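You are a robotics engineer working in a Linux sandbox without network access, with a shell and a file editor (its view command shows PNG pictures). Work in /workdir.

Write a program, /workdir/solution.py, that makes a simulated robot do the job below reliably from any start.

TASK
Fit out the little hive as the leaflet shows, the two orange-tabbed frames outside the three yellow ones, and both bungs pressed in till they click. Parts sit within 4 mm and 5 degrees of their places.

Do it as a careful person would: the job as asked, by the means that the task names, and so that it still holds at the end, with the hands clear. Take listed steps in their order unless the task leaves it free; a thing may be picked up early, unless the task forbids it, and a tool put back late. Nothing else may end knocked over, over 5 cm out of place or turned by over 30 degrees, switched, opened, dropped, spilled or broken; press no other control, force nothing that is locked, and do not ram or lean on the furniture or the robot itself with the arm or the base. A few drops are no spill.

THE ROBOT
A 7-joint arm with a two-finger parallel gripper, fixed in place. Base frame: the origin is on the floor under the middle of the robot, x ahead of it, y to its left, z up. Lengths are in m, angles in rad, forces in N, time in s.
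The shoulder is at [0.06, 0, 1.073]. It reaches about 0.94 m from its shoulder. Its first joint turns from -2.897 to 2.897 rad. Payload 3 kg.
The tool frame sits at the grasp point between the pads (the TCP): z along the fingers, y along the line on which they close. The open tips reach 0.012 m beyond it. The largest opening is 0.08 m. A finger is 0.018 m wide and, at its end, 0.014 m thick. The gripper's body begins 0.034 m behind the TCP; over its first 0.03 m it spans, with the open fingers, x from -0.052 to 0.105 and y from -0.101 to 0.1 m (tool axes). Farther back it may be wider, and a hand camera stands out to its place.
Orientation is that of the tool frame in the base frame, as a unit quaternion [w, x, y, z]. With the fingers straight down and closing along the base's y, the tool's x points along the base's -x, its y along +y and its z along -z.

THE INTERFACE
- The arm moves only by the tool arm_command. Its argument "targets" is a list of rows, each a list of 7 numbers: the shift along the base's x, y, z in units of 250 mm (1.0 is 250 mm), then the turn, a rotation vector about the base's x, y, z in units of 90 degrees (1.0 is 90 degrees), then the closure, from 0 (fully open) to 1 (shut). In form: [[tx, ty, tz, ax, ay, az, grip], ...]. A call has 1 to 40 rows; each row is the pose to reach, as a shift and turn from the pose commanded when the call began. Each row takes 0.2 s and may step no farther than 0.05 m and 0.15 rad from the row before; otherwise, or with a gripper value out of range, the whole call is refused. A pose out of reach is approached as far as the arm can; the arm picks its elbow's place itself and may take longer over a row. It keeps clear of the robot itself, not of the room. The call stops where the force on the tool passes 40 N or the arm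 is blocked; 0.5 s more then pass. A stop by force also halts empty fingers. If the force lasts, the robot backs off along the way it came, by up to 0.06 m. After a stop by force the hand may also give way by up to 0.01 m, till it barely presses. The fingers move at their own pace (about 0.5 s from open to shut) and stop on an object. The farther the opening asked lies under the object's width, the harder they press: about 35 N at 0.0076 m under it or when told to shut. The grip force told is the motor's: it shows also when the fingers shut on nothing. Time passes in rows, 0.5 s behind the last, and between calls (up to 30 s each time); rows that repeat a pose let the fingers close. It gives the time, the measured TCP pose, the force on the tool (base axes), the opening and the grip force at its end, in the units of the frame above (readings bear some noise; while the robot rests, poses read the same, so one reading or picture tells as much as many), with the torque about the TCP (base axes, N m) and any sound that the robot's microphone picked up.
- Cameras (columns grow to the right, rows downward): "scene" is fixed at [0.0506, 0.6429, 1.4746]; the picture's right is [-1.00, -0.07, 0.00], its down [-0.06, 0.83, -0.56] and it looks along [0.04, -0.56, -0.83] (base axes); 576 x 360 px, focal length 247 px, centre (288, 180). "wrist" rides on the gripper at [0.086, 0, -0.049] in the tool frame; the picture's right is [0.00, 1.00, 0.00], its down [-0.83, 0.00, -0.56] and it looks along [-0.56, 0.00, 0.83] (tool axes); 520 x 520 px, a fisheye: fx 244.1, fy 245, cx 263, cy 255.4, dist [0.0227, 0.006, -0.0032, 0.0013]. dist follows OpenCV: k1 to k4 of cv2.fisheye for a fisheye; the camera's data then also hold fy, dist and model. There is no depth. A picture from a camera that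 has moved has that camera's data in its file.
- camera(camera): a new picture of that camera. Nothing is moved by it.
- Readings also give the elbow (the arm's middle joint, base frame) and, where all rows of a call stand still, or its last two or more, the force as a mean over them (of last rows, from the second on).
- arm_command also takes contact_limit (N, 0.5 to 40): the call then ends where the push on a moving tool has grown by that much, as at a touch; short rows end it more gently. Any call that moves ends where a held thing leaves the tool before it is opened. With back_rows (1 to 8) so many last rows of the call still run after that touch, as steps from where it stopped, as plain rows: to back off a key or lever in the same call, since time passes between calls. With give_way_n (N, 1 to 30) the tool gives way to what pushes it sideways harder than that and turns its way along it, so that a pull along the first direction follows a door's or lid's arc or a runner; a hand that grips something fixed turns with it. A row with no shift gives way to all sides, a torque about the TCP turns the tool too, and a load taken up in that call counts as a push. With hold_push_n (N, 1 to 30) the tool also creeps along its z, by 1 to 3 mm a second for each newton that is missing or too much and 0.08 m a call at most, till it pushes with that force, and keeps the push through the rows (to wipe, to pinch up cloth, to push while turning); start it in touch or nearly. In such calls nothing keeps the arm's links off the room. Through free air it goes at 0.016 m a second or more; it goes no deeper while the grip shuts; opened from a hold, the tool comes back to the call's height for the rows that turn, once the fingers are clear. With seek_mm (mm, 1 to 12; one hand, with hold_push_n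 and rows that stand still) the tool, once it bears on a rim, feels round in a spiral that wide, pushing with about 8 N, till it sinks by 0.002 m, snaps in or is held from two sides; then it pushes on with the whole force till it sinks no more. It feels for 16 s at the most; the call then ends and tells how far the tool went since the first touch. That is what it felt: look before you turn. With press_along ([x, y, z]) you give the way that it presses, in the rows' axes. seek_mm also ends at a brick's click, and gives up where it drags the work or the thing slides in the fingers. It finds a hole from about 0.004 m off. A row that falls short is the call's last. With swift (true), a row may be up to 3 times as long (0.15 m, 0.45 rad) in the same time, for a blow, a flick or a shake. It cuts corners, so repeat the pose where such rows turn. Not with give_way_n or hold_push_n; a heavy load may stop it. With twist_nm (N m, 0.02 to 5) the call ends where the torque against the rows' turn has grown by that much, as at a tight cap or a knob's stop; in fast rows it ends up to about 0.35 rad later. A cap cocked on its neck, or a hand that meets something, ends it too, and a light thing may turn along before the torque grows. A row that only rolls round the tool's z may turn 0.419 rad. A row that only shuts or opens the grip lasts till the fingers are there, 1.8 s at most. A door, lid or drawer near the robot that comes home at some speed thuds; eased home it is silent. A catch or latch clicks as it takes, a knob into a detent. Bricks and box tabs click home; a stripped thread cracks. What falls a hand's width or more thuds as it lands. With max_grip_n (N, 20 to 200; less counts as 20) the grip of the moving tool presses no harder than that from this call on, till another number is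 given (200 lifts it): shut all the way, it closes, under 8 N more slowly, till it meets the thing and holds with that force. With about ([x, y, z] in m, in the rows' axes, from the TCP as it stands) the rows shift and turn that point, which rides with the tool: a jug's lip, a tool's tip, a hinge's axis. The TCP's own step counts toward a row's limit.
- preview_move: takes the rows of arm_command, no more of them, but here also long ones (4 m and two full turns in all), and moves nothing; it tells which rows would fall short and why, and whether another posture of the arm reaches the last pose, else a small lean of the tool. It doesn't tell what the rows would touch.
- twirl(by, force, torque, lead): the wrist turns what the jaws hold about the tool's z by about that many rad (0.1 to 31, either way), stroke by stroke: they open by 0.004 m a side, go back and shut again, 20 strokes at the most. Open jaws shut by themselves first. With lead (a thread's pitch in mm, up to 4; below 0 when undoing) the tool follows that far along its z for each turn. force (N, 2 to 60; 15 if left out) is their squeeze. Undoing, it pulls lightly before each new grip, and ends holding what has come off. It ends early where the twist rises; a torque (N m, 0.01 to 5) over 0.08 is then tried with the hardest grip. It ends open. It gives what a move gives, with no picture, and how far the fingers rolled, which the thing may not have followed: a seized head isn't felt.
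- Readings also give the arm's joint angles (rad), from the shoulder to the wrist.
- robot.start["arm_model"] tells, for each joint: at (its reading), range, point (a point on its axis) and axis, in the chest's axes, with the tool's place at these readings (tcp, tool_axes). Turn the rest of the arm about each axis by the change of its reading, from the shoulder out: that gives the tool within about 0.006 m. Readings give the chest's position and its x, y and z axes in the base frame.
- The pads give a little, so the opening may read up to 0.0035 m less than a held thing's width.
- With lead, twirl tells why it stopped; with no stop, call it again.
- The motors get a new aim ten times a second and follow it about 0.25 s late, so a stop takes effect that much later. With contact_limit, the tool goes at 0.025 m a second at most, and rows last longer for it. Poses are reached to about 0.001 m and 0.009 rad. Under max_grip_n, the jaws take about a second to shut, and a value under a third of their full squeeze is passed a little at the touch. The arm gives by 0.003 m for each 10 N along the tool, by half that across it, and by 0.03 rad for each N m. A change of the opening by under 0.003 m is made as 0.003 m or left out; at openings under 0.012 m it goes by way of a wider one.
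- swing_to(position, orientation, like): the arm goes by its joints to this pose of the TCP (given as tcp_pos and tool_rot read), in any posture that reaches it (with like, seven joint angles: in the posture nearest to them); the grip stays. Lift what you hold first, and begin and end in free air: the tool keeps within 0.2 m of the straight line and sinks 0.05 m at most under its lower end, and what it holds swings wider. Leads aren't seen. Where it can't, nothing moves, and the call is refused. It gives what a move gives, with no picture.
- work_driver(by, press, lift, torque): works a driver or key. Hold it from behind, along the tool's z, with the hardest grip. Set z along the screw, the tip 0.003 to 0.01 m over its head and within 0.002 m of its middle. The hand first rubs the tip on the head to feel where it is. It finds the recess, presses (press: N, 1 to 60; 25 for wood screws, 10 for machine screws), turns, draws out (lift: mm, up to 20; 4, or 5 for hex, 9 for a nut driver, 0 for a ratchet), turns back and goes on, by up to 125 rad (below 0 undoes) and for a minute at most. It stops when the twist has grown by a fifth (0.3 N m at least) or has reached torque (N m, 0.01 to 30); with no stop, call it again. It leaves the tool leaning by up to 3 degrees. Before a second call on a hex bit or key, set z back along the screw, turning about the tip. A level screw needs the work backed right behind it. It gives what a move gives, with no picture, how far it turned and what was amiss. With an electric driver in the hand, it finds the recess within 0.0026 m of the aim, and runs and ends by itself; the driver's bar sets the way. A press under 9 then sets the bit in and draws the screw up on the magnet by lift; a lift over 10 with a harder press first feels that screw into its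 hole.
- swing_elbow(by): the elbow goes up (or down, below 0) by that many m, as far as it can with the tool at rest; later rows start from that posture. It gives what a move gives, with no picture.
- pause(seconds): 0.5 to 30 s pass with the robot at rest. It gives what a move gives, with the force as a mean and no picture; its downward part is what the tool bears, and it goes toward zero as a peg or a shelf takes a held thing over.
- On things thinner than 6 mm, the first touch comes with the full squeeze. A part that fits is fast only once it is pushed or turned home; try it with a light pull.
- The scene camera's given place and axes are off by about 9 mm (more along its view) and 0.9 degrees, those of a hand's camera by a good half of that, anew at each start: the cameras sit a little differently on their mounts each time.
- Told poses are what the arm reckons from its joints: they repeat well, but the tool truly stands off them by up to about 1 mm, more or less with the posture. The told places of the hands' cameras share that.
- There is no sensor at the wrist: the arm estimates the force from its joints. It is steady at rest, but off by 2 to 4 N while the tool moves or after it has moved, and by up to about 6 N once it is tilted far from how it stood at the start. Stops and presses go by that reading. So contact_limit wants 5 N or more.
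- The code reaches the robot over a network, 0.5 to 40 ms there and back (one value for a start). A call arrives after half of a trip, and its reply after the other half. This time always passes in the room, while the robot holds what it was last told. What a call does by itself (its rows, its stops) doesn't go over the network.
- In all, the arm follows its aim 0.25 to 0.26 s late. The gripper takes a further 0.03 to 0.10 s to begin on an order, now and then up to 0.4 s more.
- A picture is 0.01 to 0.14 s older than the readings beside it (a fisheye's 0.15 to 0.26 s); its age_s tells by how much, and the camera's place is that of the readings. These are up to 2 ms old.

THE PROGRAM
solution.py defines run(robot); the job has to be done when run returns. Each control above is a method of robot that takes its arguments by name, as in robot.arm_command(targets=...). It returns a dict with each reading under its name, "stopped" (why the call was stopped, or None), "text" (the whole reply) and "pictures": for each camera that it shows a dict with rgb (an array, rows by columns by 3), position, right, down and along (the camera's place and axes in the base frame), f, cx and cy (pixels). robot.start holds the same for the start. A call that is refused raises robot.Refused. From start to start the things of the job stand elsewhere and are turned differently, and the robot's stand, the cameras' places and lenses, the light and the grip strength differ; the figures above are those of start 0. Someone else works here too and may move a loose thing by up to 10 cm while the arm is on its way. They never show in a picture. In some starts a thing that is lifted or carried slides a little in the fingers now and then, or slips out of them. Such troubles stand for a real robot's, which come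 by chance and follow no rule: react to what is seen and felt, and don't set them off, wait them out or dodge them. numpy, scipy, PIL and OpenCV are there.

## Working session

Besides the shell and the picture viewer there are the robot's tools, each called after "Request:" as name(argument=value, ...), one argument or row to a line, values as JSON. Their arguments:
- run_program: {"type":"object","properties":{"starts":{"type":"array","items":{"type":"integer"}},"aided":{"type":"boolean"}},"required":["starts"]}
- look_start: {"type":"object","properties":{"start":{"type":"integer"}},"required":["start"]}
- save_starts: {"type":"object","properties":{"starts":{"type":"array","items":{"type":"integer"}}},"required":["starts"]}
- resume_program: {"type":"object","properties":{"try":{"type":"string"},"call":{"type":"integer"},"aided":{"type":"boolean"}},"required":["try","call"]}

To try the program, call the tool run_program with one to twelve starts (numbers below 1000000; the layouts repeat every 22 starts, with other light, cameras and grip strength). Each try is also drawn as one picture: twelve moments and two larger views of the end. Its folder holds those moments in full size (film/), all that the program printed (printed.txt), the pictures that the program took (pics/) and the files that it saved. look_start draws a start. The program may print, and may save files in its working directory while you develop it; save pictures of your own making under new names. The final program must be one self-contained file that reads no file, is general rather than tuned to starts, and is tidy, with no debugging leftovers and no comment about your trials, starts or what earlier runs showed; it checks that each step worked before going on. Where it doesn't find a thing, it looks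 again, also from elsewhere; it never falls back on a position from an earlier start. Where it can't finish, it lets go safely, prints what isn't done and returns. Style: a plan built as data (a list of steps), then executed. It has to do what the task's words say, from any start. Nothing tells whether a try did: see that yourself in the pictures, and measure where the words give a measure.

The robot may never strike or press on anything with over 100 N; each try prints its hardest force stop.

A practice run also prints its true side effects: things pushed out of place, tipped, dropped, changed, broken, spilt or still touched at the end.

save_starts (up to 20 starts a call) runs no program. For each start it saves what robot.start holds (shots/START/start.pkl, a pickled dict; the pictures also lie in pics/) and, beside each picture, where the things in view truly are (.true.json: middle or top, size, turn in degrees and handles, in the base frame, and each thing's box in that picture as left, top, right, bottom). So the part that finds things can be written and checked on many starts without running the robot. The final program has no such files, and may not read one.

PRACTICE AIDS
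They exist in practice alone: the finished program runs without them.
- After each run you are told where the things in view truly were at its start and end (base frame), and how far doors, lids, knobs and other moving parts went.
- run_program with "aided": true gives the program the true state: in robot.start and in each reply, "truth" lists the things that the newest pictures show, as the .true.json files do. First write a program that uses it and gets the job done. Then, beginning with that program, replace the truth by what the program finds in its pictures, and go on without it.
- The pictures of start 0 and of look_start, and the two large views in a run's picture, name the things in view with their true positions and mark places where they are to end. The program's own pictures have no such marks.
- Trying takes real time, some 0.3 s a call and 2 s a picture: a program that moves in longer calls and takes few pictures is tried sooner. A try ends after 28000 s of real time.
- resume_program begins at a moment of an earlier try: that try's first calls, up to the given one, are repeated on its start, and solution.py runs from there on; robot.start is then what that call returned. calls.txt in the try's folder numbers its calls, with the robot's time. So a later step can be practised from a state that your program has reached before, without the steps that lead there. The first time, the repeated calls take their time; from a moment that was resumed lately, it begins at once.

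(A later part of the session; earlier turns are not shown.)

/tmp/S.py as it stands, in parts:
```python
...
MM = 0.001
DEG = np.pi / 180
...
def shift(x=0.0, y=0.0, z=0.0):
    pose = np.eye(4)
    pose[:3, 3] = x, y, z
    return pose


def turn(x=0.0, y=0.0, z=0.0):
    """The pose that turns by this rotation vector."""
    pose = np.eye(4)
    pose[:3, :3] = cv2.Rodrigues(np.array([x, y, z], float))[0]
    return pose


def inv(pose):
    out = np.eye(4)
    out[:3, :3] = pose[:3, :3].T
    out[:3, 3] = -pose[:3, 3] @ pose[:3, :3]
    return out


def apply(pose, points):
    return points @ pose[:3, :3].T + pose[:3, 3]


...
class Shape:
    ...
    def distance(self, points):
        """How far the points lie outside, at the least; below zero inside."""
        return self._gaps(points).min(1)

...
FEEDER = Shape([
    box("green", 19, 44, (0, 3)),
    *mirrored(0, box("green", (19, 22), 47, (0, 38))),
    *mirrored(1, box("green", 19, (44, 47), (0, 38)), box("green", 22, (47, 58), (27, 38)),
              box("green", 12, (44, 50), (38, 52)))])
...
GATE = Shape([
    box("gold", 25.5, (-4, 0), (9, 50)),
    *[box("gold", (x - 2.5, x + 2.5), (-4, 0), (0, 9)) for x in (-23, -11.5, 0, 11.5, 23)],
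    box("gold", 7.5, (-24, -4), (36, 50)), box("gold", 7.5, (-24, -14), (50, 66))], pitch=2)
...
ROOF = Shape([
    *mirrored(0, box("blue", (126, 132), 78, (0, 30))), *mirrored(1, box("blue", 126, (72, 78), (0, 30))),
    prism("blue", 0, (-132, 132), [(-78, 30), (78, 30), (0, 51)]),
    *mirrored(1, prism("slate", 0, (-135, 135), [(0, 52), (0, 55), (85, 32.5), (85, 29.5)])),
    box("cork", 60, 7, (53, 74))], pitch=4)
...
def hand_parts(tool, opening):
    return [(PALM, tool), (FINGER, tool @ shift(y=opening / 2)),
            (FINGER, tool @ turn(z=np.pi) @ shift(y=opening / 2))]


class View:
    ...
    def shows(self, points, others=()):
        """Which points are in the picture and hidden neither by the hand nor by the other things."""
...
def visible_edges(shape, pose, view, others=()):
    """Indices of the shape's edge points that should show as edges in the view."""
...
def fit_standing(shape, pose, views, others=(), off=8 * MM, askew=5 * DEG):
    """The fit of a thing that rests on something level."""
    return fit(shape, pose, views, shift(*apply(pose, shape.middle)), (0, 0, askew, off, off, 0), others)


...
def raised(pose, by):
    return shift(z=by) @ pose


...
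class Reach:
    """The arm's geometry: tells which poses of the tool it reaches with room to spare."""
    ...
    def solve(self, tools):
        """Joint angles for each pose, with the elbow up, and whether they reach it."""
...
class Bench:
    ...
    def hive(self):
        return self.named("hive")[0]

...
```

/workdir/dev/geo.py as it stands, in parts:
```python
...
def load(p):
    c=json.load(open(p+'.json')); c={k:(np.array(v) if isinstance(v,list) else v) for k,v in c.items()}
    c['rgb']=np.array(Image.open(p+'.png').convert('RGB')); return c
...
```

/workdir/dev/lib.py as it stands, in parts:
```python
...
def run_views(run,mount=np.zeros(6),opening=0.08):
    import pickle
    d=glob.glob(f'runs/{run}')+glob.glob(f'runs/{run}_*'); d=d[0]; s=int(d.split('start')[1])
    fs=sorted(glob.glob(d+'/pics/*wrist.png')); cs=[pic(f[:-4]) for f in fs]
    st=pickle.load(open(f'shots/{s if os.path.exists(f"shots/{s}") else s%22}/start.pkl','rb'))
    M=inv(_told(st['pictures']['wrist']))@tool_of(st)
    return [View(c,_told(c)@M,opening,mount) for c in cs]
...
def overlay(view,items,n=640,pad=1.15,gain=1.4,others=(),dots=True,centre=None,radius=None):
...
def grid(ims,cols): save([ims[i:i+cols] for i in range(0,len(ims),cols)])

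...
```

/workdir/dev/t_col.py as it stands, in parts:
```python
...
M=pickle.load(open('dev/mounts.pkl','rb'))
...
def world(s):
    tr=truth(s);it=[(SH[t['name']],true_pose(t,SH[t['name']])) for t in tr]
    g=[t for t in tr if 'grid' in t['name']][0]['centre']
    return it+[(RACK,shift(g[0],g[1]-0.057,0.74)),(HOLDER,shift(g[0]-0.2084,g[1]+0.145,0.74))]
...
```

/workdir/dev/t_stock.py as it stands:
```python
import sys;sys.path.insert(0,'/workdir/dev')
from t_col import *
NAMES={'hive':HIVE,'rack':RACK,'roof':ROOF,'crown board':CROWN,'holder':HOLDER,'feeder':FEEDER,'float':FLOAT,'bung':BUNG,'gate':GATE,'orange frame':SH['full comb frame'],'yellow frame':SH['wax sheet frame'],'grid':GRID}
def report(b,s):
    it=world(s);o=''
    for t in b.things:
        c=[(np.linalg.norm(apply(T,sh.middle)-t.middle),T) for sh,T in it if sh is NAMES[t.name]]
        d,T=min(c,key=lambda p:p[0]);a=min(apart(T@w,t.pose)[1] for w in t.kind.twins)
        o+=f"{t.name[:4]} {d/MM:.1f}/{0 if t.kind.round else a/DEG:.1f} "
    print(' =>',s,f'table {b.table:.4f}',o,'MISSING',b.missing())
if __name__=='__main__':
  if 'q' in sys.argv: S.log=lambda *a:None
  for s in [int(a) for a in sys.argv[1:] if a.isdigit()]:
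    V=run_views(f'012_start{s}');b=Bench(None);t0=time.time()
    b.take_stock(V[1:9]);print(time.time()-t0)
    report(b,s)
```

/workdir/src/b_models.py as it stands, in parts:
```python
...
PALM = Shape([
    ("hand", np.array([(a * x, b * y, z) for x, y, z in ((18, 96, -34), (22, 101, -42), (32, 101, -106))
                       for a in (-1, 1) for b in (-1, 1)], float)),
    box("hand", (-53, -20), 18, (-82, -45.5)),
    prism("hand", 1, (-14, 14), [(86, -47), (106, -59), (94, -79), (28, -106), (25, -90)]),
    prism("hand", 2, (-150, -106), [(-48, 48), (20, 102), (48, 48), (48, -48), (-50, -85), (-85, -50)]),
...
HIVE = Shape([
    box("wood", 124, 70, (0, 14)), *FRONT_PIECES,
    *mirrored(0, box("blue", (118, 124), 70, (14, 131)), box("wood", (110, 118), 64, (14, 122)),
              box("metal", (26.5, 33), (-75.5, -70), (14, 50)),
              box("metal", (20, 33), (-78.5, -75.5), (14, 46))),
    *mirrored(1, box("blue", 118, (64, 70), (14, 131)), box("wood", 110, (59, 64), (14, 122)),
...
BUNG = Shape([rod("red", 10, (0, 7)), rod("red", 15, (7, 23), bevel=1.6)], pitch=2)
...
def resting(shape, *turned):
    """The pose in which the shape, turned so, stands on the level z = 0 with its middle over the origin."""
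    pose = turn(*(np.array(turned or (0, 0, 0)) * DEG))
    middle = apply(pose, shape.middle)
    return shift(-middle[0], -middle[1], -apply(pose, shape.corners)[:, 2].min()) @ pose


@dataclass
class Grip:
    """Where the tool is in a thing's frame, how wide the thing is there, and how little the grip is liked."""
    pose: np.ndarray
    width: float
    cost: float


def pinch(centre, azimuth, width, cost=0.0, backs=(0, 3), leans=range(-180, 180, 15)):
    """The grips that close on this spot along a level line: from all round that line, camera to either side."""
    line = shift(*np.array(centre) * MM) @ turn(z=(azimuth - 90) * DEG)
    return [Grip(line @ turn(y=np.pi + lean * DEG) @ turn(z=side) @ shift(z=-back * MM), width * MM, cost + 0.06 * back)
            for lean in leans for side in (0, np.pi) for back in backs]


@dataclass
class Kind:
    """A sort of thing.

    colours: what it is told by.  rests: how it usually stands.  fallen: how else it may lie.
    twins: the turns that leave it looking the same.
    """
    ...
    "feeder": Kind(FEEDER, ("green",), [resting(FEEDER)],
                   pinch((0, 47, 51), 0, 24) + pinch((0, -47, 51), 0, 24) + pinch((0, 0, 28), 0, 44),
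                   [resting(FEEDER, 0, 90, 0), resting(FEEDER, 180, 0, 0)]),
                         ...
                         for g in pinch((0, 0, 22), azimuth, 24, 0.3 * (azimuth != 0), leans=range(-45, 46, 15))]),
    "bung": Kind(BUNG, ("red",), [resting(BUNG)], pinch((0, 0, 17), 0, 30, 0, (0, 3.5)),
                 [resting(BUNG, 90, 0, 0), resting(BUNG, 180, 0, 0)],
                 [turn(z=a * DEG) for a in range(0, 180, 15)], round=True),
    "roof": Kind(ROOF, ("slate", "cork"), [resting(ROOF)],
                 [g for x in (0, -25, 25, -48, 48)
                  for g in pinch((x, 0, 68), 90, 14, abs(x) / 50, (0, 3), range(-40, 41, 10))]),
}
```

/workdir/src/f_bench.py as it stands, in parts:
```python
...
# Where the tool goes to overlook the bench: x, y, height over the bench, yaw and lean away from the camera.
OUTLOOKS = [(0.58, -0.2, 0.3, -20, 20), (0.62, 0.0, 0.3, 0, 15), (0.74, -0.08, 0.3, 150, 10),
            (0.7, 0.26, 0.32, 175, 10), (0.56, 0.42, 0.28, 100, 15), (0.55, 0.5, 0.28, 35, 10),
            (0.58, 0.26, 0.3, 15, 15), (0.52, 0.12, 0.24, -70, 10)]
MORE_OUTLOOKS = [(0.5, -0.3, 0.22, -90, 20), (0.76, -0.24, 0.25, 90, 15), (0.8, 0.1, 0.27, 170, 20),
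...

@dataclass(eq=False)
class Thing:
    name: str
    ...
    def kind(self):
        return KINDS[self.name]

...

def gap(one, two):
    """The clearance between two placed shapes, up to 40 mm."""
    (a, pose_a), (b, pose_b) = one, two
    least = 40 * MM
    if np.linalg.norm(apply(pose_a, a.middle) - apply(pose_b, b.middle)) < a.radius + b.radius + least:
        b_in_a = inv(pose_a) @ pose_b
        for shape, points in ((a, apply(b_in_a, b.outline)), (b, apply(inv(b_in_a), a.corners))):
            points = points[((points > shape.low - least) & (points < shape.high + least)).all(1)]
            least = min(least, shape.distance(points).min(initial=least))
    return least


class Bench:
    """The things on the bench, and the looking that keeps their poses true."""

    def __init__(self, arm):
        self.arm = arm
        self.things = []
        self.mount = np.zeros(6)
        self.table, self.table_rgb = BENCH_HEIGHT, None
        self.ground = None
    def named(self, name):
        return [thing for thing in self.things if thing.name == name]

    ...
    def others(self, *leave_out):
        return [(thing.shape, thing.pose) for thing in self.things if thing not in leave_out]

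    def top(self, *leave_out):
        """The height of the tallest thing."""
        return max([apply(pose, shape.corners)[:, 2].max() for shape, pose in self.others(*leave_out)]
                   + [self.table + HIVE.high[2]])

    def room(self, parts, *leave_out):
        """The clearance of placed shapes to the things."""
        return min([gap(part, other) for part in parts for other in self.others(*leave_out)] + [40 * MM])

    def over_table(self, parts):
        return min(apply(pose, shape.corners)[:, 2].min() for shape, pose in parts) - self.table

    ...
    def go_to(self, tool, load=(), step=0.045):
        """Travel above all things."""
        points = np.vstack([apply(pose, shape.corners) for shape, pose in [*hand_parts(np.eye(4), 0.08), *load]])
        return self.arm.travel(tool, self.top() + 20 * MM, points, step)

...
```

View /workdir/dev/m.png

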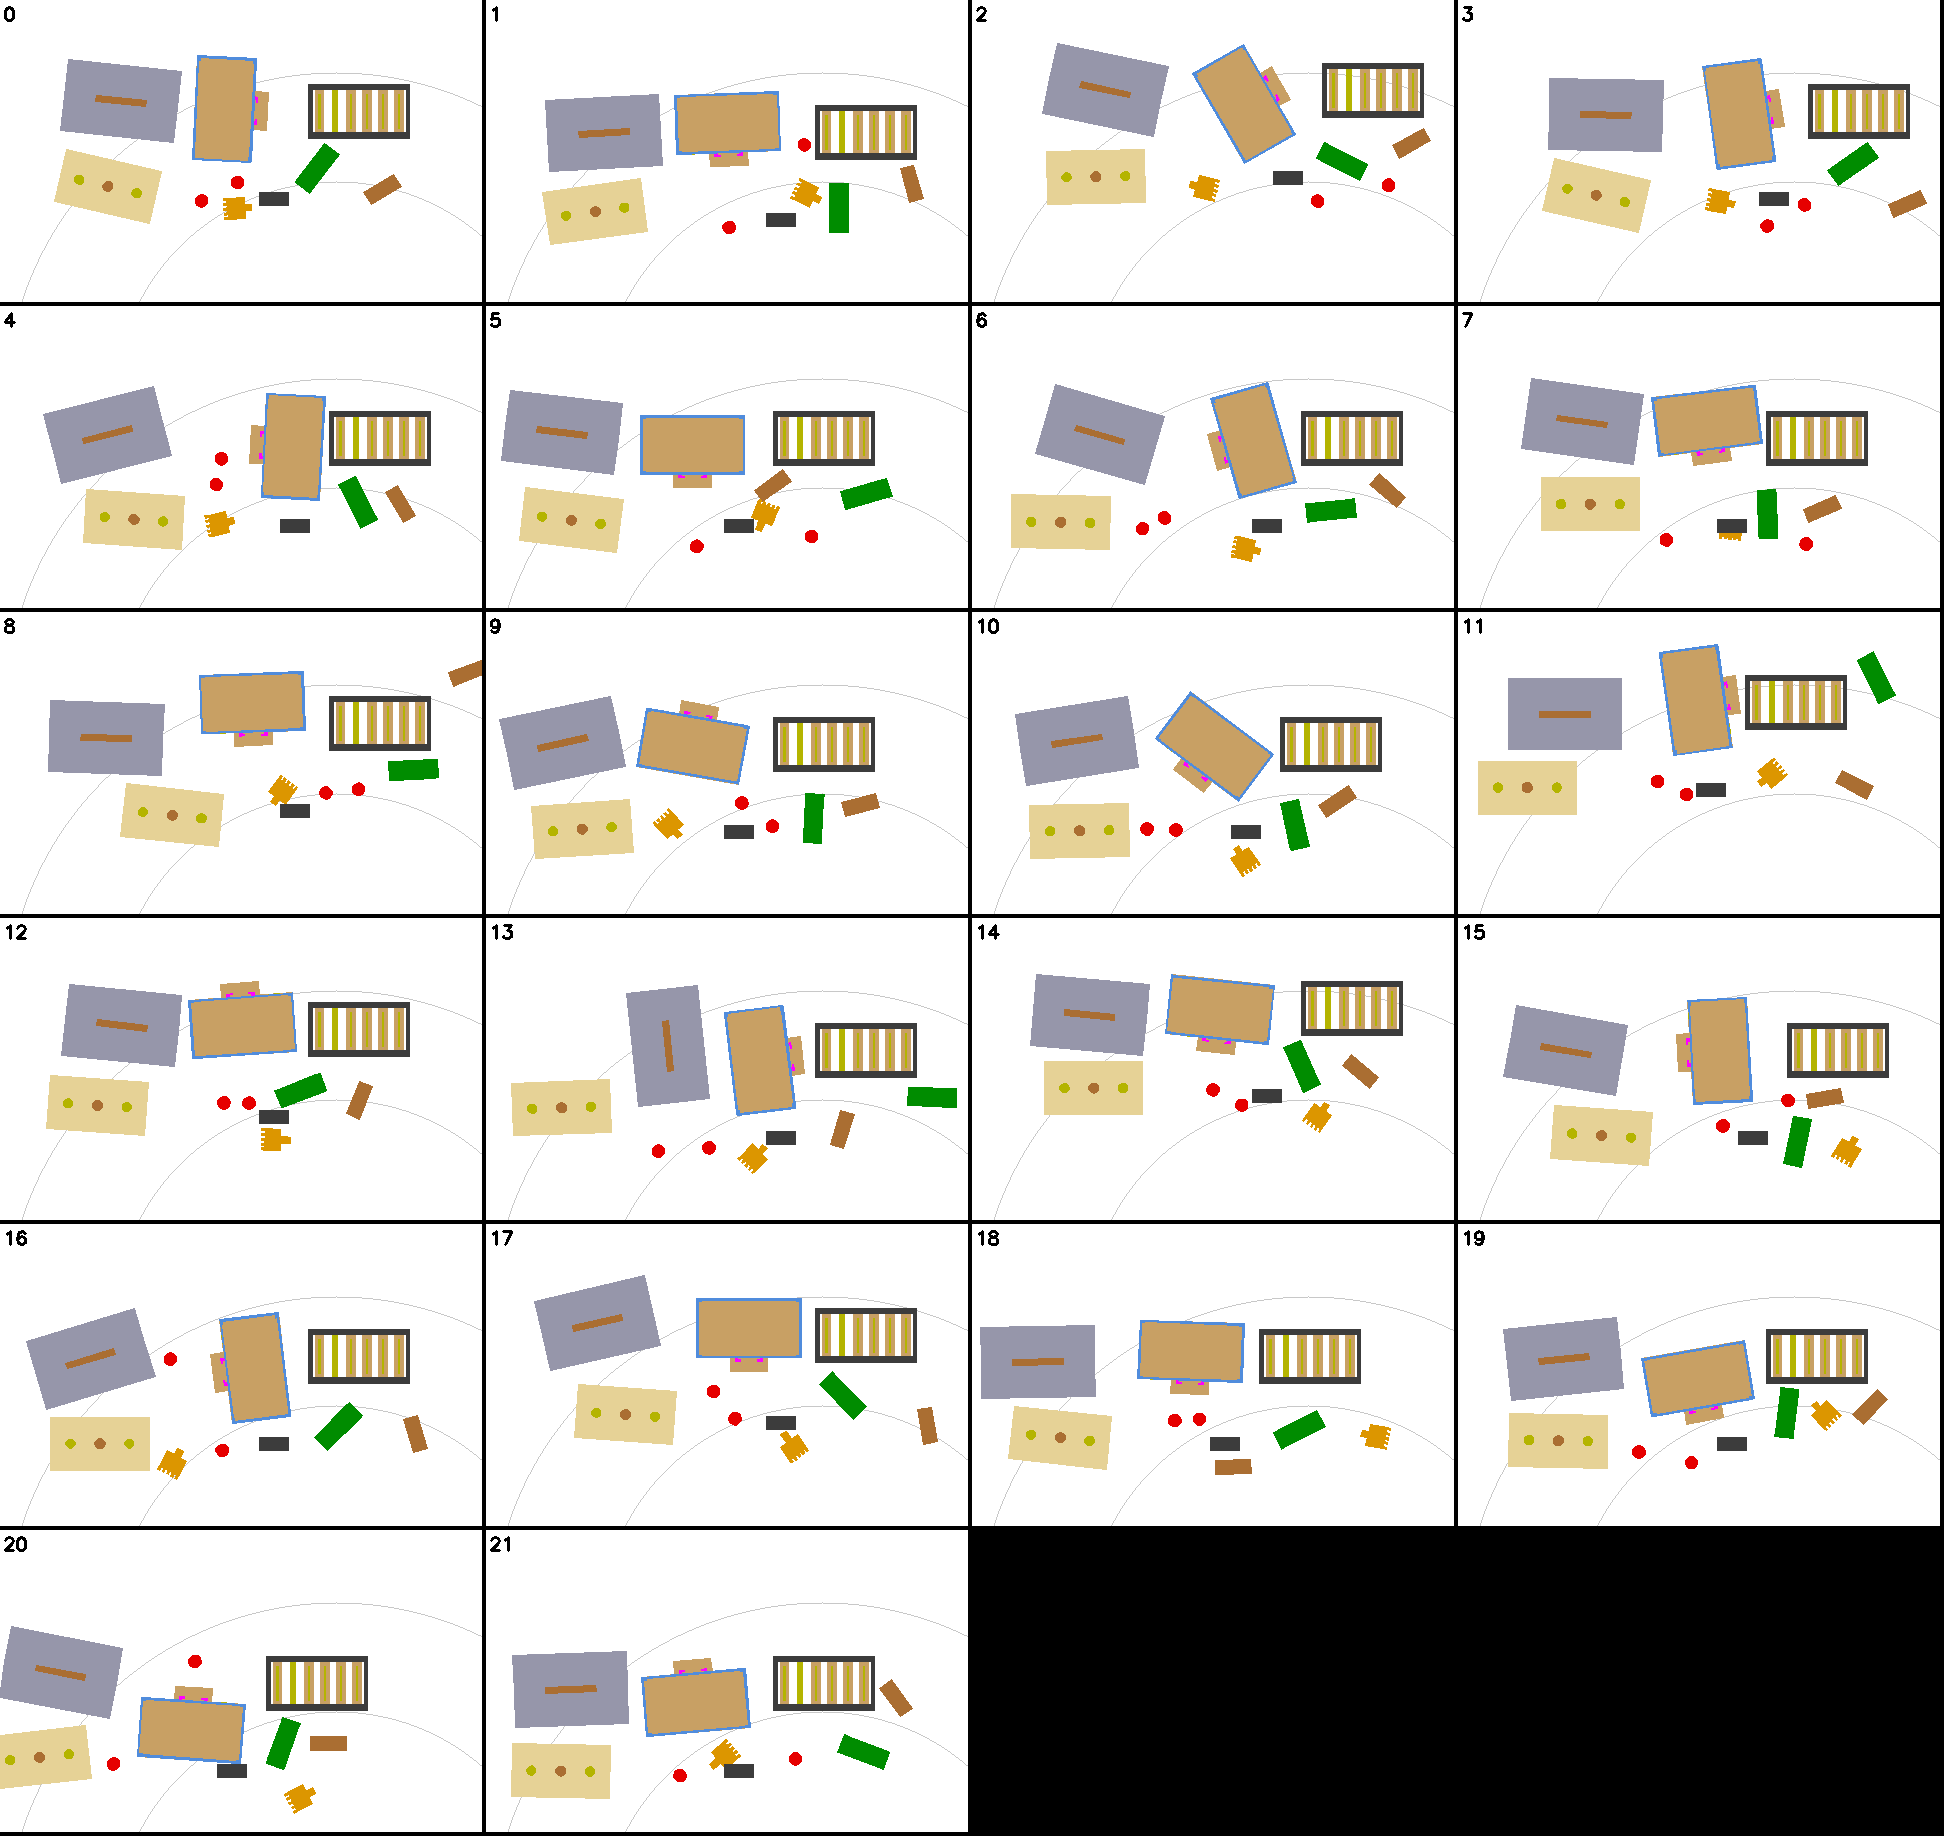

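```bash
cd /workdir && python3 - <<'E'
import re
p='src/b_models.py';s=open(p).read()
s=s.replace('''    """Where the tool is in a thing's frame, how wide the thing is there, and how little the grip is liked."""
    pose: np.ndarray
    width: float
    cost: float
''','''    """Where the tool is in a thing's frame, how wide the thing is there, and how little the grip is liked.

    A grip that isn't square to the thing's faces will do for dragging only.
    """
    pose: np.ndarray
    width: float
    cost: float
    square: bool = True
''')
s=s.replace('''@dataclass
class Grip:''','''@dataclass(eq=False)
class Grip:''')
s=s.replace('''            for lean in leans for side in (0, np.pi) for back in backs]

''','''            for lean in leans for side in (0, np.pi) for back in backs]


def askew(grips, rolls):
    """The grips rolled to either side of their line, which reaches farther."""
    return [Grip(grip.pose @ turn(x=side * roll * DEG), grip.width + 0.2 * roll * MM, grip.cost + roll / 10, False)
            for grip in grips for roll in rolls for side in (-1, 1)]

''')
s=s.replace('''pinch((0, 47, 51), 0, 24) + pinch((0, -47, 51), 0, 24) + pinch((0, 0, 28), 0, 44)''','''pinch((0, 45.5, 51), 0, 24) + pinch((0, -45.5, 51), 0, 24) + pinch((0, 0, 28), 0, 44)''')
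s=s.replace('''    "bung": Kind(BUNG, ("red",), [resting(BUNG)], pinch((0, 0, 17), 0, 30, 0, (0, 3.5)),''','''    "bung": Kind(BUNG, ("red",), [resting(BUNG)],
                 [g for azimuth in range(0, 180, 20) for g in pinch((0, 0, 20), azimuth, 30, 0, (0,))],''')
s=s.replace("[turn(z=a * DEG) for a in range(0, 180, 15)], round=True)","[turn(z=a * DEG) for a in range(0, 360, 45)], round=True)")
s=s.replace('''                 [g for x in (0, -25, 25, -48, 48)
                  for g in pinch((x, 0, 68), 90, 14, abs(x) / 50, (0, 3), range(-40, 41, 10))]),''','''                 pinch((0, 0, 68), 90, 14, 0, (0,), range(-20, 21, 10))
                 + askew([g for x in (0, -45, 45) for g in pinch((x, 0, 70), 90, 14, abs(x) / 90, (0,), range(-30, 31, 10))],
                         (1, 8, 15, 22))),''')
open(p,'w').write(s)

p='src/f_bench.py';s=open(p).read()
s=s.replace('''OUTLOOKS = [(0.58, -0.2, 0.3, -20, 20), (0.62, 0.0, 0.3, 0, 15), (0.74, -0.08, 0.3, 150, 10),
            (0.7, 0.26, 0.32, 175, 10), (0.56, 0.42, 0.28, 100, 15), (0.55, 0.5, 0.28, 35, 10),
            (0.58, 0.26, 0.3, 15, 15), (0.52, 0.12, 0.24, -70, 10)]''','''OUTLOOKS = [(0.58, -0.2, 0.3, -20, 20), (0.62, 0.0, 0.3, 0, 15), (0.74, -0.08, 0.3, 150, 10),
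            (0.7, 0.26, 0.32, 175, 10), (0.56, 0.42, 0.28, 100, 15), (0.55, 0.5, 0.28, 35, 10),
            (0.56, 0.28, 0.25, 10, -15), (0.6, 0.24, 0.28, -70, 35), (0.52, 0.12, 0.24, -70, 10)]''')
open(p,'w').write(s)
E
cat > src/g_planner.py <<'E'
# ---------------------------------------------------------------- choosing grips and spots

STEEPEST = 62 * DEG
RISES = np.array([0, 7, 16, 30, 50, 80, 120]) * MM
MARGINS = np.array([8, 5, 3, 1.5]) * MM


@dataclass
class Way:
    """How a thing gets to a goal: the grip, the opening to take it with, and its pose when it is let go."""
    grip: Grip
    opening: float
    goal: np.ndarray
    cost: float
    drag: bool = False


def lean_of(tool):
    return np.arccos(np.clip(-tool[2, 2], -1, 1))


class Planner:
    """Works out, on the models alone, what the hand can do."""

    def __init__(self, bench):
        self.bench, self.reach = bench, bench.arm.reach

    def possible(self, pose, grips):
        """The grips on a thing in that pose that come from above and keep the hand off the table."""
        return [grip for grip in grips if lean_of(pose @ grip.pose) < STEEPEST
                and self.bench.over_table(hand_parts(pose @ grip.pose, grip.width + 6 * MM)) > 0.8 * MM]

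    def reachable(self, thing, pairs):
        """For each (pose, grip), whether the arm gets there, and straight up from there till all is clear."""
        level = self.bench.level(thing)
        tools = [raised(pose @ grip.pose, rise) for pose, grip in pairs
                 for rise in (0, max(level - apply(pose, thing.shape.corners)[:, 2].min(), 50 * MM))]
        return self.reach.solve(tools)[1].reshape(-1, 2).all(1) if pairs else []

    def opening(self, thing, pose, grip, margins=MARGINS):
        """The widest opening with which the hand gets straight down to the grip, or None."""
        path = [raised(pose @ grip.pose, rise) for rise in RISES]
        own = [(thing.shape, pose)]
        if any(self.bench.room([(PALM, tool)], thing) < 2 * MM or clearance([(PALM, tool)], own) < MM for tool in path):
            return None
        for margin in margins:
            opening = min(grip.width + 2 * margin, 0.08)
            fingers = [finger for tool in path for finger in hand_parts(tool, opening)[1:]]
            if self.bench.room(fingers, thing) > margin / 3 - 0.9 * MM and clearance(fingers, own) > -0.1 * MM:
                return opening
        return None

    def best(self, thing, start, goals, grips, spare=0.25):
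        """The best way from the start to one of the goals, each given as (pose, cost); None if there is none."""
        grips = self.possible(start, grips)
        grips = list(itertools.compress(grips, self.reachable(thing, [(start, grip) for grip in grips])))
        options = sorted(((grip.cost + cost + lean_of(start @ grip.pose) ** 2 + 3 * lean_of(goal @ grip.pose) ** 2, goal, grip)
                          for goal, cost in goals for grip in self.possible(goal, grips)), key=lambda option: option[0])
        best, openings = None, {}
        for first in range(0, len(options), 60):
            batch = options[first:first + 60]
            for cost, goal, grip in itertools.compress(batch, self.reachable(thing, [option[1:] for option in batch])):
                if best and best.cost < cost + spare:
                    return best
                if grip not in openings:
                    openings[grip] = self.opening(thing, start, grip)
                if openings[grip] and self.opening(thing, goal, grip, MARGINS[-1:]):
                    spin = np.ptp(self.reach.solve([start @ grip.pose, goal @ grip.pose])[0][:, 6])
                    cost += 0.03 * spin + 0.04 * (2 * MARGINS[0] + grip.width - openings[grip]) / MM
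                    if not best or cost < best.cost:
                        best = Way(grip, openings[grip], goal, cost)
        return best
E
python3 - <<'E'
p='/workdir/src/f_bench.py';s=open(p).read()
a=s.index('def gap(one, two):');b=s.index('class Bench:')
s=s[:a]+'''def gap(one, two, enough=15 * MM):
    """The clearance between two placed shapes, as far as it matters; below zero where they overlap."""
    (a, pose_a), (b, pose_b) = one, two
    least = enough
    if np.linalg.norm(apply(pose_a, a.middle) - apply(pose_b, b.middle)) < a.radius + b.radius + enough:
        b_in_a = inv(pose_a) @ pose_b
        corners = apply(b_in_a, b.corners)
        if (corners.min(0) < a.high + enough).all() and (corners.max(0) > a.low - enough).all():
            for shape, points in ((a, apply(b_in_a, b.outline)), (b, apply(inv(b_in_a), a.corners))):
                points = points[((points > shape.low - enough) & (points < shape.high + enough)).all(1)]
                least = min(least, shape.distance(points).min(initial=enough))
    return least


def clearance(parts, others):
    return min([gap(part, other) for part in parts for other in others], default=1.0)


'''+s[b:]
s=s.replace('''    def top(self, *leave_out):
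        """The height of the tallest thing."""
        return max([apply(pose, shape.corners)[:, 2].max() for shape, pose in self.others(*leave_out)]
                   + [self.table + HIVE.high[2]])
''','''    def level(self, *leave_out):
        """The height above which there is free air."""
        return max([apply(pose, shape.corners)[:, 2].max() for shape, pose in self.others(*leave_out)]
                   + [self.table + HIVE.high[2]]) + 20 * MM
''')
s=s.replace('''        return min([gap(part, other) for part in parts for other in self.others(*leave_out)] + [40 * MM])''','''        return clearance(parts, self.others(*leave_out))''')
s=s.replace("self.top() + 20 * MM","self.level()")
open(p,'w').write(s)
E
cat > src/i_plan.py <<'E'
# ---------------------------------------------------------------- the job

@dataclass
class Step:
    """One part and its seat in the frame of the thing that takes it.

    entry: how high above its seat the part is free.  blind: the part hides its seat from the camera.
    slant: how it leans on its way in.  fall: how far it may slide home by itself.  press: it has to click.
    """
    words: str
    part: str
    base: str
    seat: np.ndarray
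    entry: float
    blind: bool = False
    slant: float = 0.0
    fall: float = 0.0
    press: bool = False


def at(x, y, z):
    return shift(x * MM, y * MM, z * MM)


PLAN = [
    Step("orange frame in slot 1", "orange frame", "hive", at(-93, 0, 24), 84 * MM),
    Step("orange frame in slot 5", "orange frame", "hive", at(23, 0, 24), 84 * MM),
    Step("yellow frame in slot 2", "yellow frame", "hive", at(-64, 0, 24), 84 * MM),
    Step("yellow frame in slot 3", "yellow frame", "hive", at(-35, 0, 24), 84 * MM),
    Step("yellow frame in slot 4", "yellow frame", "hive", at(-6, 0, 24), 84 * MM),
    Step("grid beside the frames", "grid", "hive", at(47.5, 0, 18), 90 * MM),
    Step("feeder behind the grid", "feeder", "hive", at(83, 0, 67), 41 * MM),
    Step("float in the feeder", "float", "feeder", at(0, 0, 3), 38 * MM),
    Step("gate in front of the entrance", "gate", "hive", at(0, -70.3, 14), 39 * MM, slant=2.5 * DEG, fall=20 * MM),
    Step("crown board on the hive", "crown board", "hive", at(0, 0, 122), 12 * MM, blind=True),
    Step("first bung pressed in", "bung", "crown board", at(-70, 0, 1), 10 * MM, press=True),
    Step("second bung pressed in", "bung", "crown board", at(70, 0, 1), 10 * MM, press=True),
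    Step("roof on top", "roof", "hive", at(0, 0, 109), 46 * MM, blind=True),
]
E
cat > dev/t_plan.py <<'E'
import sys;sys.path.insert(0,'/workdir/dev')
from t_stock import *
class FakeArm:
    def __init__(s,st): s.reach=Reach(st)
def bench(s):
    st=pickle.load(open(f'shots/{s}/start.pkl','rb'));b=Bench(FakeArm(st))
    for sh,T in world(s):
        n=[k for k,v in NAMES.items() if v is sh][0]
        T=T.copy()
        if sh is HIVE or abs(apply(T,sh.corners)[:,2].min()-0.74)<0.002: T[2,3]+=0.74-apply(T,sh.corners)[:,2].min()
        b.things.append(Thing(n,T))
    b.ground=ConvexHull(np.vstack([apply(p,sh.corners)[:,:2] for sh,p in b.others()])).equations
    return b
if __name__=='__main__':
  for s in eval(sys.argv[1]):
    b=bench(s);P=Planner(b);o=f'{s:2d} ';t0=time.time()
    for st in PLAN:
        base=b.named(st.base)[0];seat=base.pose@st.seat
        th=[t for t in b.named(st.part) if not t.fitted][0]
        goals=[(raised(seat@turn(x=st.slant)@w,f),f/0.02) for w in th.kind.twins for f in np.arange(0,st.fall+MM,4*MM)]
        G=[g for g in th.kind.grips if g.square]
        w=P.best(th,th.pose,goals,G)
        if w: o+=f'{st.part[:2]}{lean_of(w.goal@w.grip.pose)/DEG:.0f}/{(w.opening-w.grip.width)/2/MM:.0f} '
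        else:
            a=P.best(th,th.pose,[(th.pose,0)],th.kind.grips); c=any(P.best(th,g,[(g,0)],G) for g,_ in goals)
            o+=f"{st.part[:2].upper()}[{'%.0f'%(lean_of(th.pose@a.grip.pose)/DEG) if a else 'NOPICK'}{',r%.0f'%(np.arcsin(abs((th.pose@a.grip.pose)[2,1]))/DEG) if a and not a.grip.square else ''}{'' if c else ' NOSEAT'}] "
        th.pose=seat;th.fitted=True
    print(o,f'{time.time()-t0:.0f}s',flush=True)
E
export OMP_NUM_THREADS=1; (python3 dev/t_plan.py 'range(11)' > /tmp/a.txt 2>&1 &  python3 dev/t_plan.py 'range(11,22)' > /tmp/b.txt 2>&1; wait); cat /tmp/a.txt /tmp/b.txt
```

```text
 0 or0/8 or0/8 ye0/8 ye0/8 ye0/8 gr15/8 FE[0 NOSEAT] fl15/8 GA[0] cr0/8 BU[15] BU[0 NOSEAT] RO[31,r7]  9s
 1 or0/8 or0/8 ye0/8 ye0/8 ye0/8 gr0/8 FE[0 NOSEAT] FL[0] GA[45] cr0/8 bu0/8 BU[NOPICK] ro20/8  3s
 2 or0/8 or0/8 ye0/8 ye0/8 ye0/8 gr0/8 FE[0 NOSEAT] fl15/8 GA[0] cr0/8 bu0/8 BU[0 NOSEAT] RO[31,r7]  11s
 3 or0/8 or0/8 ye0/8 ye0/8 ye0/8 gr0/8 FE[0 NOSEAT] fl0/8 GA[NOPICK] cr0/8 bu0/8 bu0/8 ro20/8  2s
 4 or0/8 or0/8 ye0/8 ye0/8 ye0/8 gr0/8 FE[0 NOSEAT] fl15/8 GA[0] cr0/8 bu0/8 bu0/8 RO[21,r8]  3s
 5 or0/8 or0/8 ye0/8 ye0/8 ye0/8 gr0/8 FE[0 NOSEAT] FL[30] GA[1] cr0/8 bu0/8 bu0/8 RO[31,r7]  3s
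 6 or0/8 or0/8 ye0/8 ye0/8 ye0/8 gr0/8 FE[0 NOSEAT] FL[0] GA[0] cr0/8 bu0/8 bu0/8 ro20/8  3s
 7 or0/8 or0/8 ye0/8 ye0/8 ye0/8 gr0/8 FE[0 NOSEAT] fl0/8 ga7/8 cr0/8 bu0/8 bu0/8 RO[20,r1]  2s
 8 or15/8 or0/8 ye0/8 ye0/8 ye0/8 gr0/8 FE[0 NOSEAT] FL[30] GA[NOPICK] cr0/8 bu0/8 bu0/8 RO[20,r1]  2s
 9 or0/8 or0/8 ye0/8 ye0/8 ye0/8 gr0/8 FE[0 NOSEAT] fl0/8 GA[0] cr0/8 BU[15] bu0/8 RO[NOPICK]  4s
10 or0/8 or0/8 ye0/8 ye0/8 ye0/8 gr0/8 FE[0 NOSEAT] fl15/8 GA[0] cr0/8 bu0/8 bu0/8 RO[13,r8]  3s
11 or0/8 or15/8 ye0/8 ye0/8 ye0/8 gr15/8 FE[0 NOSEAT] FL[0 NOSEAT] GA[0] cr15/8 bu0/8 BU[0 NOSEAT] RO[NOPICK]  5s
12 or0/8 or0/8 ye0/8 ye0/8 ye0/8 gr0/8 FE[15 NOSEAT] fl0/8 GA[11 NOSEAT] cr0/8 bu0/8 bu0/8 RO[NOPICK]  4s
13 or0/8 or0/8 ye0/8 ye0/8 ye0/8 gr0/8 FE[0 NOSEAT] fl0/8 GA[15] cr15/8 bu0/8 bu0/8 ro0/8  3s
14 or15/8 or0/8 ye15/8 ye0/8 ye0/8 gr0/8 FE[0 NOSEAT] fl0/8 GA[0] cr0/8 BU[0 NOSEAT] bu0/8 RO[NOPICK]  10s
15 or0/8 or0/8 ye0/8 ye0/8 ye0/8 gr0/8 FE[0 NOSEAT] fl15/8 GA[0] cr0/8 BU[15] BU[15] RO[20,r1]  4s
16 or0/8 or0/8 ye0/8 ye0/8 ye0/8 gr0/8 FE[0 NOSEAT] fl0/8 GA[0] cr0/8 bu0/8 bu0/8 RO[NOPICK]  3s
17 or0/8 or0/8 ye0/8 ye0/8 ye0/8 gr0/8 FE[0 NOSEAT] fl0/8 GA[1] cr0/8 bu0/8 bu0/8 RO[NOPICK]  3s
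18 or0/8 or0/8 ye0/8 ye0/8 ye0/8 gr0/8 FE[0 NOSEAT] fl0/8 GA[0] cr0/8 bu0/8 bu0/8 RO[NOPICK]  2s
19 or0/8 or0/8 ye0/8 ye0/8 ye0/8 gr0/8 FE[0 NOSEAT] fl0/8 GA[45] cr0/8 bu0/8 bu0/8 RO[20,r1]  2s
20 or0/8 or0/8 ye0/8 ye0/8 ye0/8 gr0/8 FE[0 NOSEAT] fl0/8 GA[0] cr15/8 BU[15] bu0/8 RO[30,r1]  4s
21 or0/8 or0/8 ye0/8 ye0/8 ye0/8 gr0/8 FE[0 NOSEAT] FL[0] GA[30] cr0/8 bu0/8 bu0/8 ro20/8  3s
```

```bash
cd /workdir && cat > /tmp/t.py <<'E'
import sys;sys.path.insert(0,'/workdir/dev')
from t_col import *
m,H=M['006_start4'];V=run_views('006_start4',m);it=world(4)
F=[x for x in it if x[0] is FEEDER][0]
d=sorted(range(len(V)),key=lambda k:-len(visible_edges(*F,V[k]))/np.linalg.norm(V[k].eye-F[1][:3,3])**2)[:3]
T,q=fit_standing(FEEDER,F[1],[V[k] for k in d])
ims=[overlay(V[k],[(FEEDER,T)],520,dots=(i==2),gain=2) for i,k in enumerate(d)]
c=apply(H,np.array([.085,0,.11]))
d=sorted(range(len(V)),key=lambda k:np.linalg.norm(V[k].eye-c)+9*(not V[k].shows(c[None])[0]))[:3]
ims+=[overlay(V[k],[(HIVE,H)],520,dots=(i==2),centre=(85,0,105),radius=75,gain=1.6) for i,k in enumerate(d)]
grid(ims,3)
E
python3 /tmp/t.py; ls pics
```

```text
(no output)
```

View /workdir/dev/m.png

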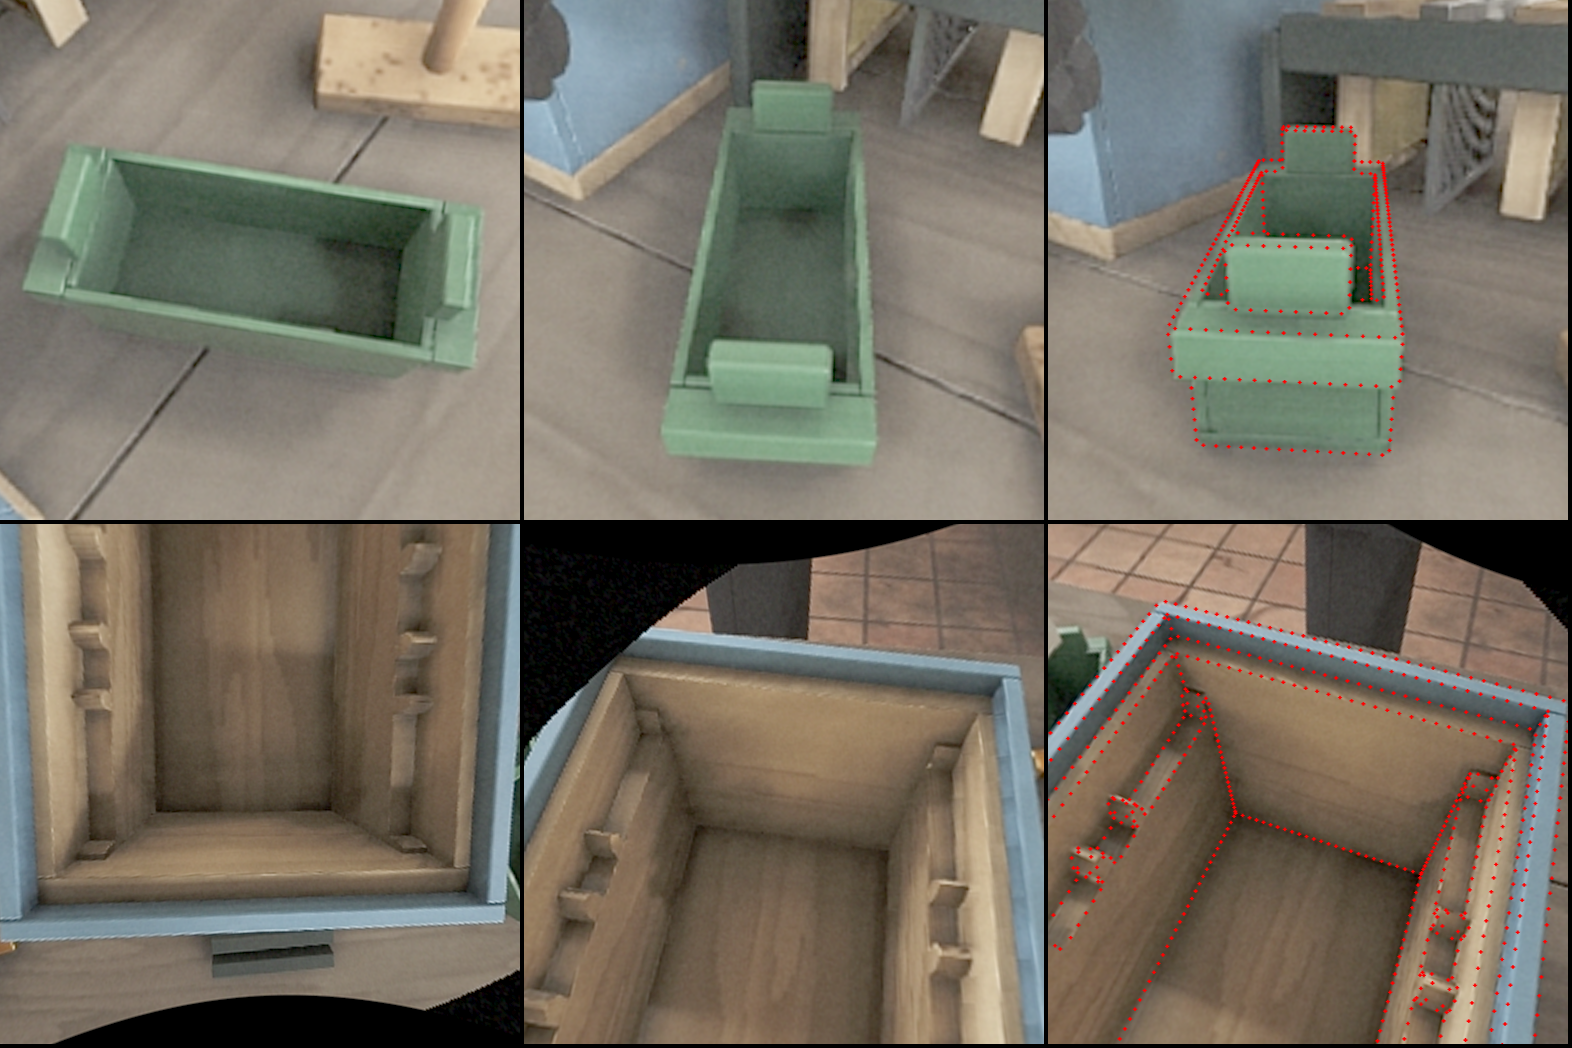

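```bash
cd /workdir && sed -i 's/MARGINS = np.array(\[8, 5, 3, 1.5\]) \* MM/MARGINS = np.array([8, 5, 3, 1.8, 1]) * MM/' src/g_planner.py && cat > /tmp/t.py <<'E'
import sys;sys.path.insert(0,'/workdir/dev')
from t_plan import *
for s in (9,11,12,14,16,17,18,5,20):
    b=bench(s);P=Planner(b);b.things=[t for t in b.things if t.name in('hive','roof','rack','holder')]
    b.things.append(Thing('crown board',b.hive.pose@at(0,0,122)))
    th=b.named('roof')[0];o=f'{s} '
    for roll in (8,15,22,30,38):
        G=askew([g for x in (0,-48,48) for g in pinch((x,0,71),90,14,0,(0,),range(-40,41,10))],(roll,))
        ok=P.reach.solve([th.pose@g.pose for g in G])[1]; ok2=P.reachable(th,[(th.pose,g) for g in G])
        G2=list(itertools.compress(G,ok2))
        o+=f'| {roll}: {ok.sum()} {ok2.sum()} palm {sum(b.room([(PALM,th.pose@g.pose)],th)>.002 for g in G2)} own {sum(clearance([(PALM,th.pose@g.pose)],[(ROOF,th.pose)])>.001 for g in G2)} all {sum(bool(P.opening(th,th.pose,g)) for g in G2)} '
    print(o)
for s in (3,8,1,19):
    b=bench(s);P=Planner(b);b.things=[t for t in b.things if t.name not in('feeder','float')];th=b.named('gate')[0]
    print(s,[ (t.name,round(gap((t.shape,t.pose),(GATE,th.pose),.05)*1000)) for t in b.things if gap((t.shape,t.pose),(GATE,th.pose),.05)<.04 and t is not th])
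E
python3 /tmp/t.py
```

```text
9 | 8: 0 0 palm 0 own 0 all 0 | 15: 2 2 palm 0 own 2 all 0 | 22: 5 4 palm 2 own 4 all 0 | 30: 5 5 palm 3 own 4 all 0 | 38: 7 7 palm 6 own 5 all 0 
11 | 8: 0 0 palm 0 own 0 all 0 | 15: 3 3 palm 3 own 3 all 3 | 22: 4 4 palm 4 own 4 all 0 | 30: 4 4 palm 4 own 3 all 0 | 38: 5 5 palm 5 own 4 all 0 
12 | 8: 6 5 palm 1 own 4 all 0 | 15: 8 7 palm 3 own 6 all 2 | 22: 8 8 palm 5 own 7 all 1 | 30: 10 10 palm 8 own 8 all 1 | 38: 14 10 palm 10 own 8 all 0 
14 | 8: 2 2 palm 1 own 2 all 1 | 15: 4 4 palm 3 own 4 all 3 | 22: 4 3 palm 3 own 3 all 0 | 30: 5 5 palm 5 own 3 all 0 | 38: 7 7 palm 7 own 5 all 0 
16 | 8: 4 4 palm 4 own 4 all 4 | 15: 11 11 palm 11 own 10 all 10 | 22: 14 13 palm 13 own 12 all 1 | 30: 19 19 palm 19 own 15 all 2 | 38: 21 21 palm 21 own 18 all 0 
17 | 8: 0 0 palm 0 own 0 all 0 | 15: 0 0 palm 0 own 0 all 0 | 22: 0 0 palm 0 own 0 all 0 | 30: 6 5 palm 5 own 4 all 0 | 38: 7 7 palm 7 own 6 all 0 
18 | 8: 2 1 palm 1 own 1 all 1 | 15: 3 2 palm 2 own 2 all 2 | 22: 3 3 palm 3 own 3 all 0 | 30: 4 4 palm 4 own 3 all 0 | 38: 6 4 palm 4 own 3 all 0 
5 | 8: 2 2 palm 2 own 2 all 2 | 15: 2 2 palm 2 own 2 all 2 | 22: 3 3 palm 3 own 3 all 0 | 30: 4 4 palm 4 own 3 all 0 | 38: 8 8 palm 8 own 7 all 0 
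20 | 8: 3 3 palm 3 own 3 all 3 | 15: 3 3 palm 3 own 3 all 3 | 22: 3 3 palm 3 own 3 all 0 | 30: 6 6 palm 6 own 5 all 0 | 38: 8 8 palm 8 own 7 all 0 
3 []
8 [('holder', 2)]
1 [('holder', 20)]
19 []
```

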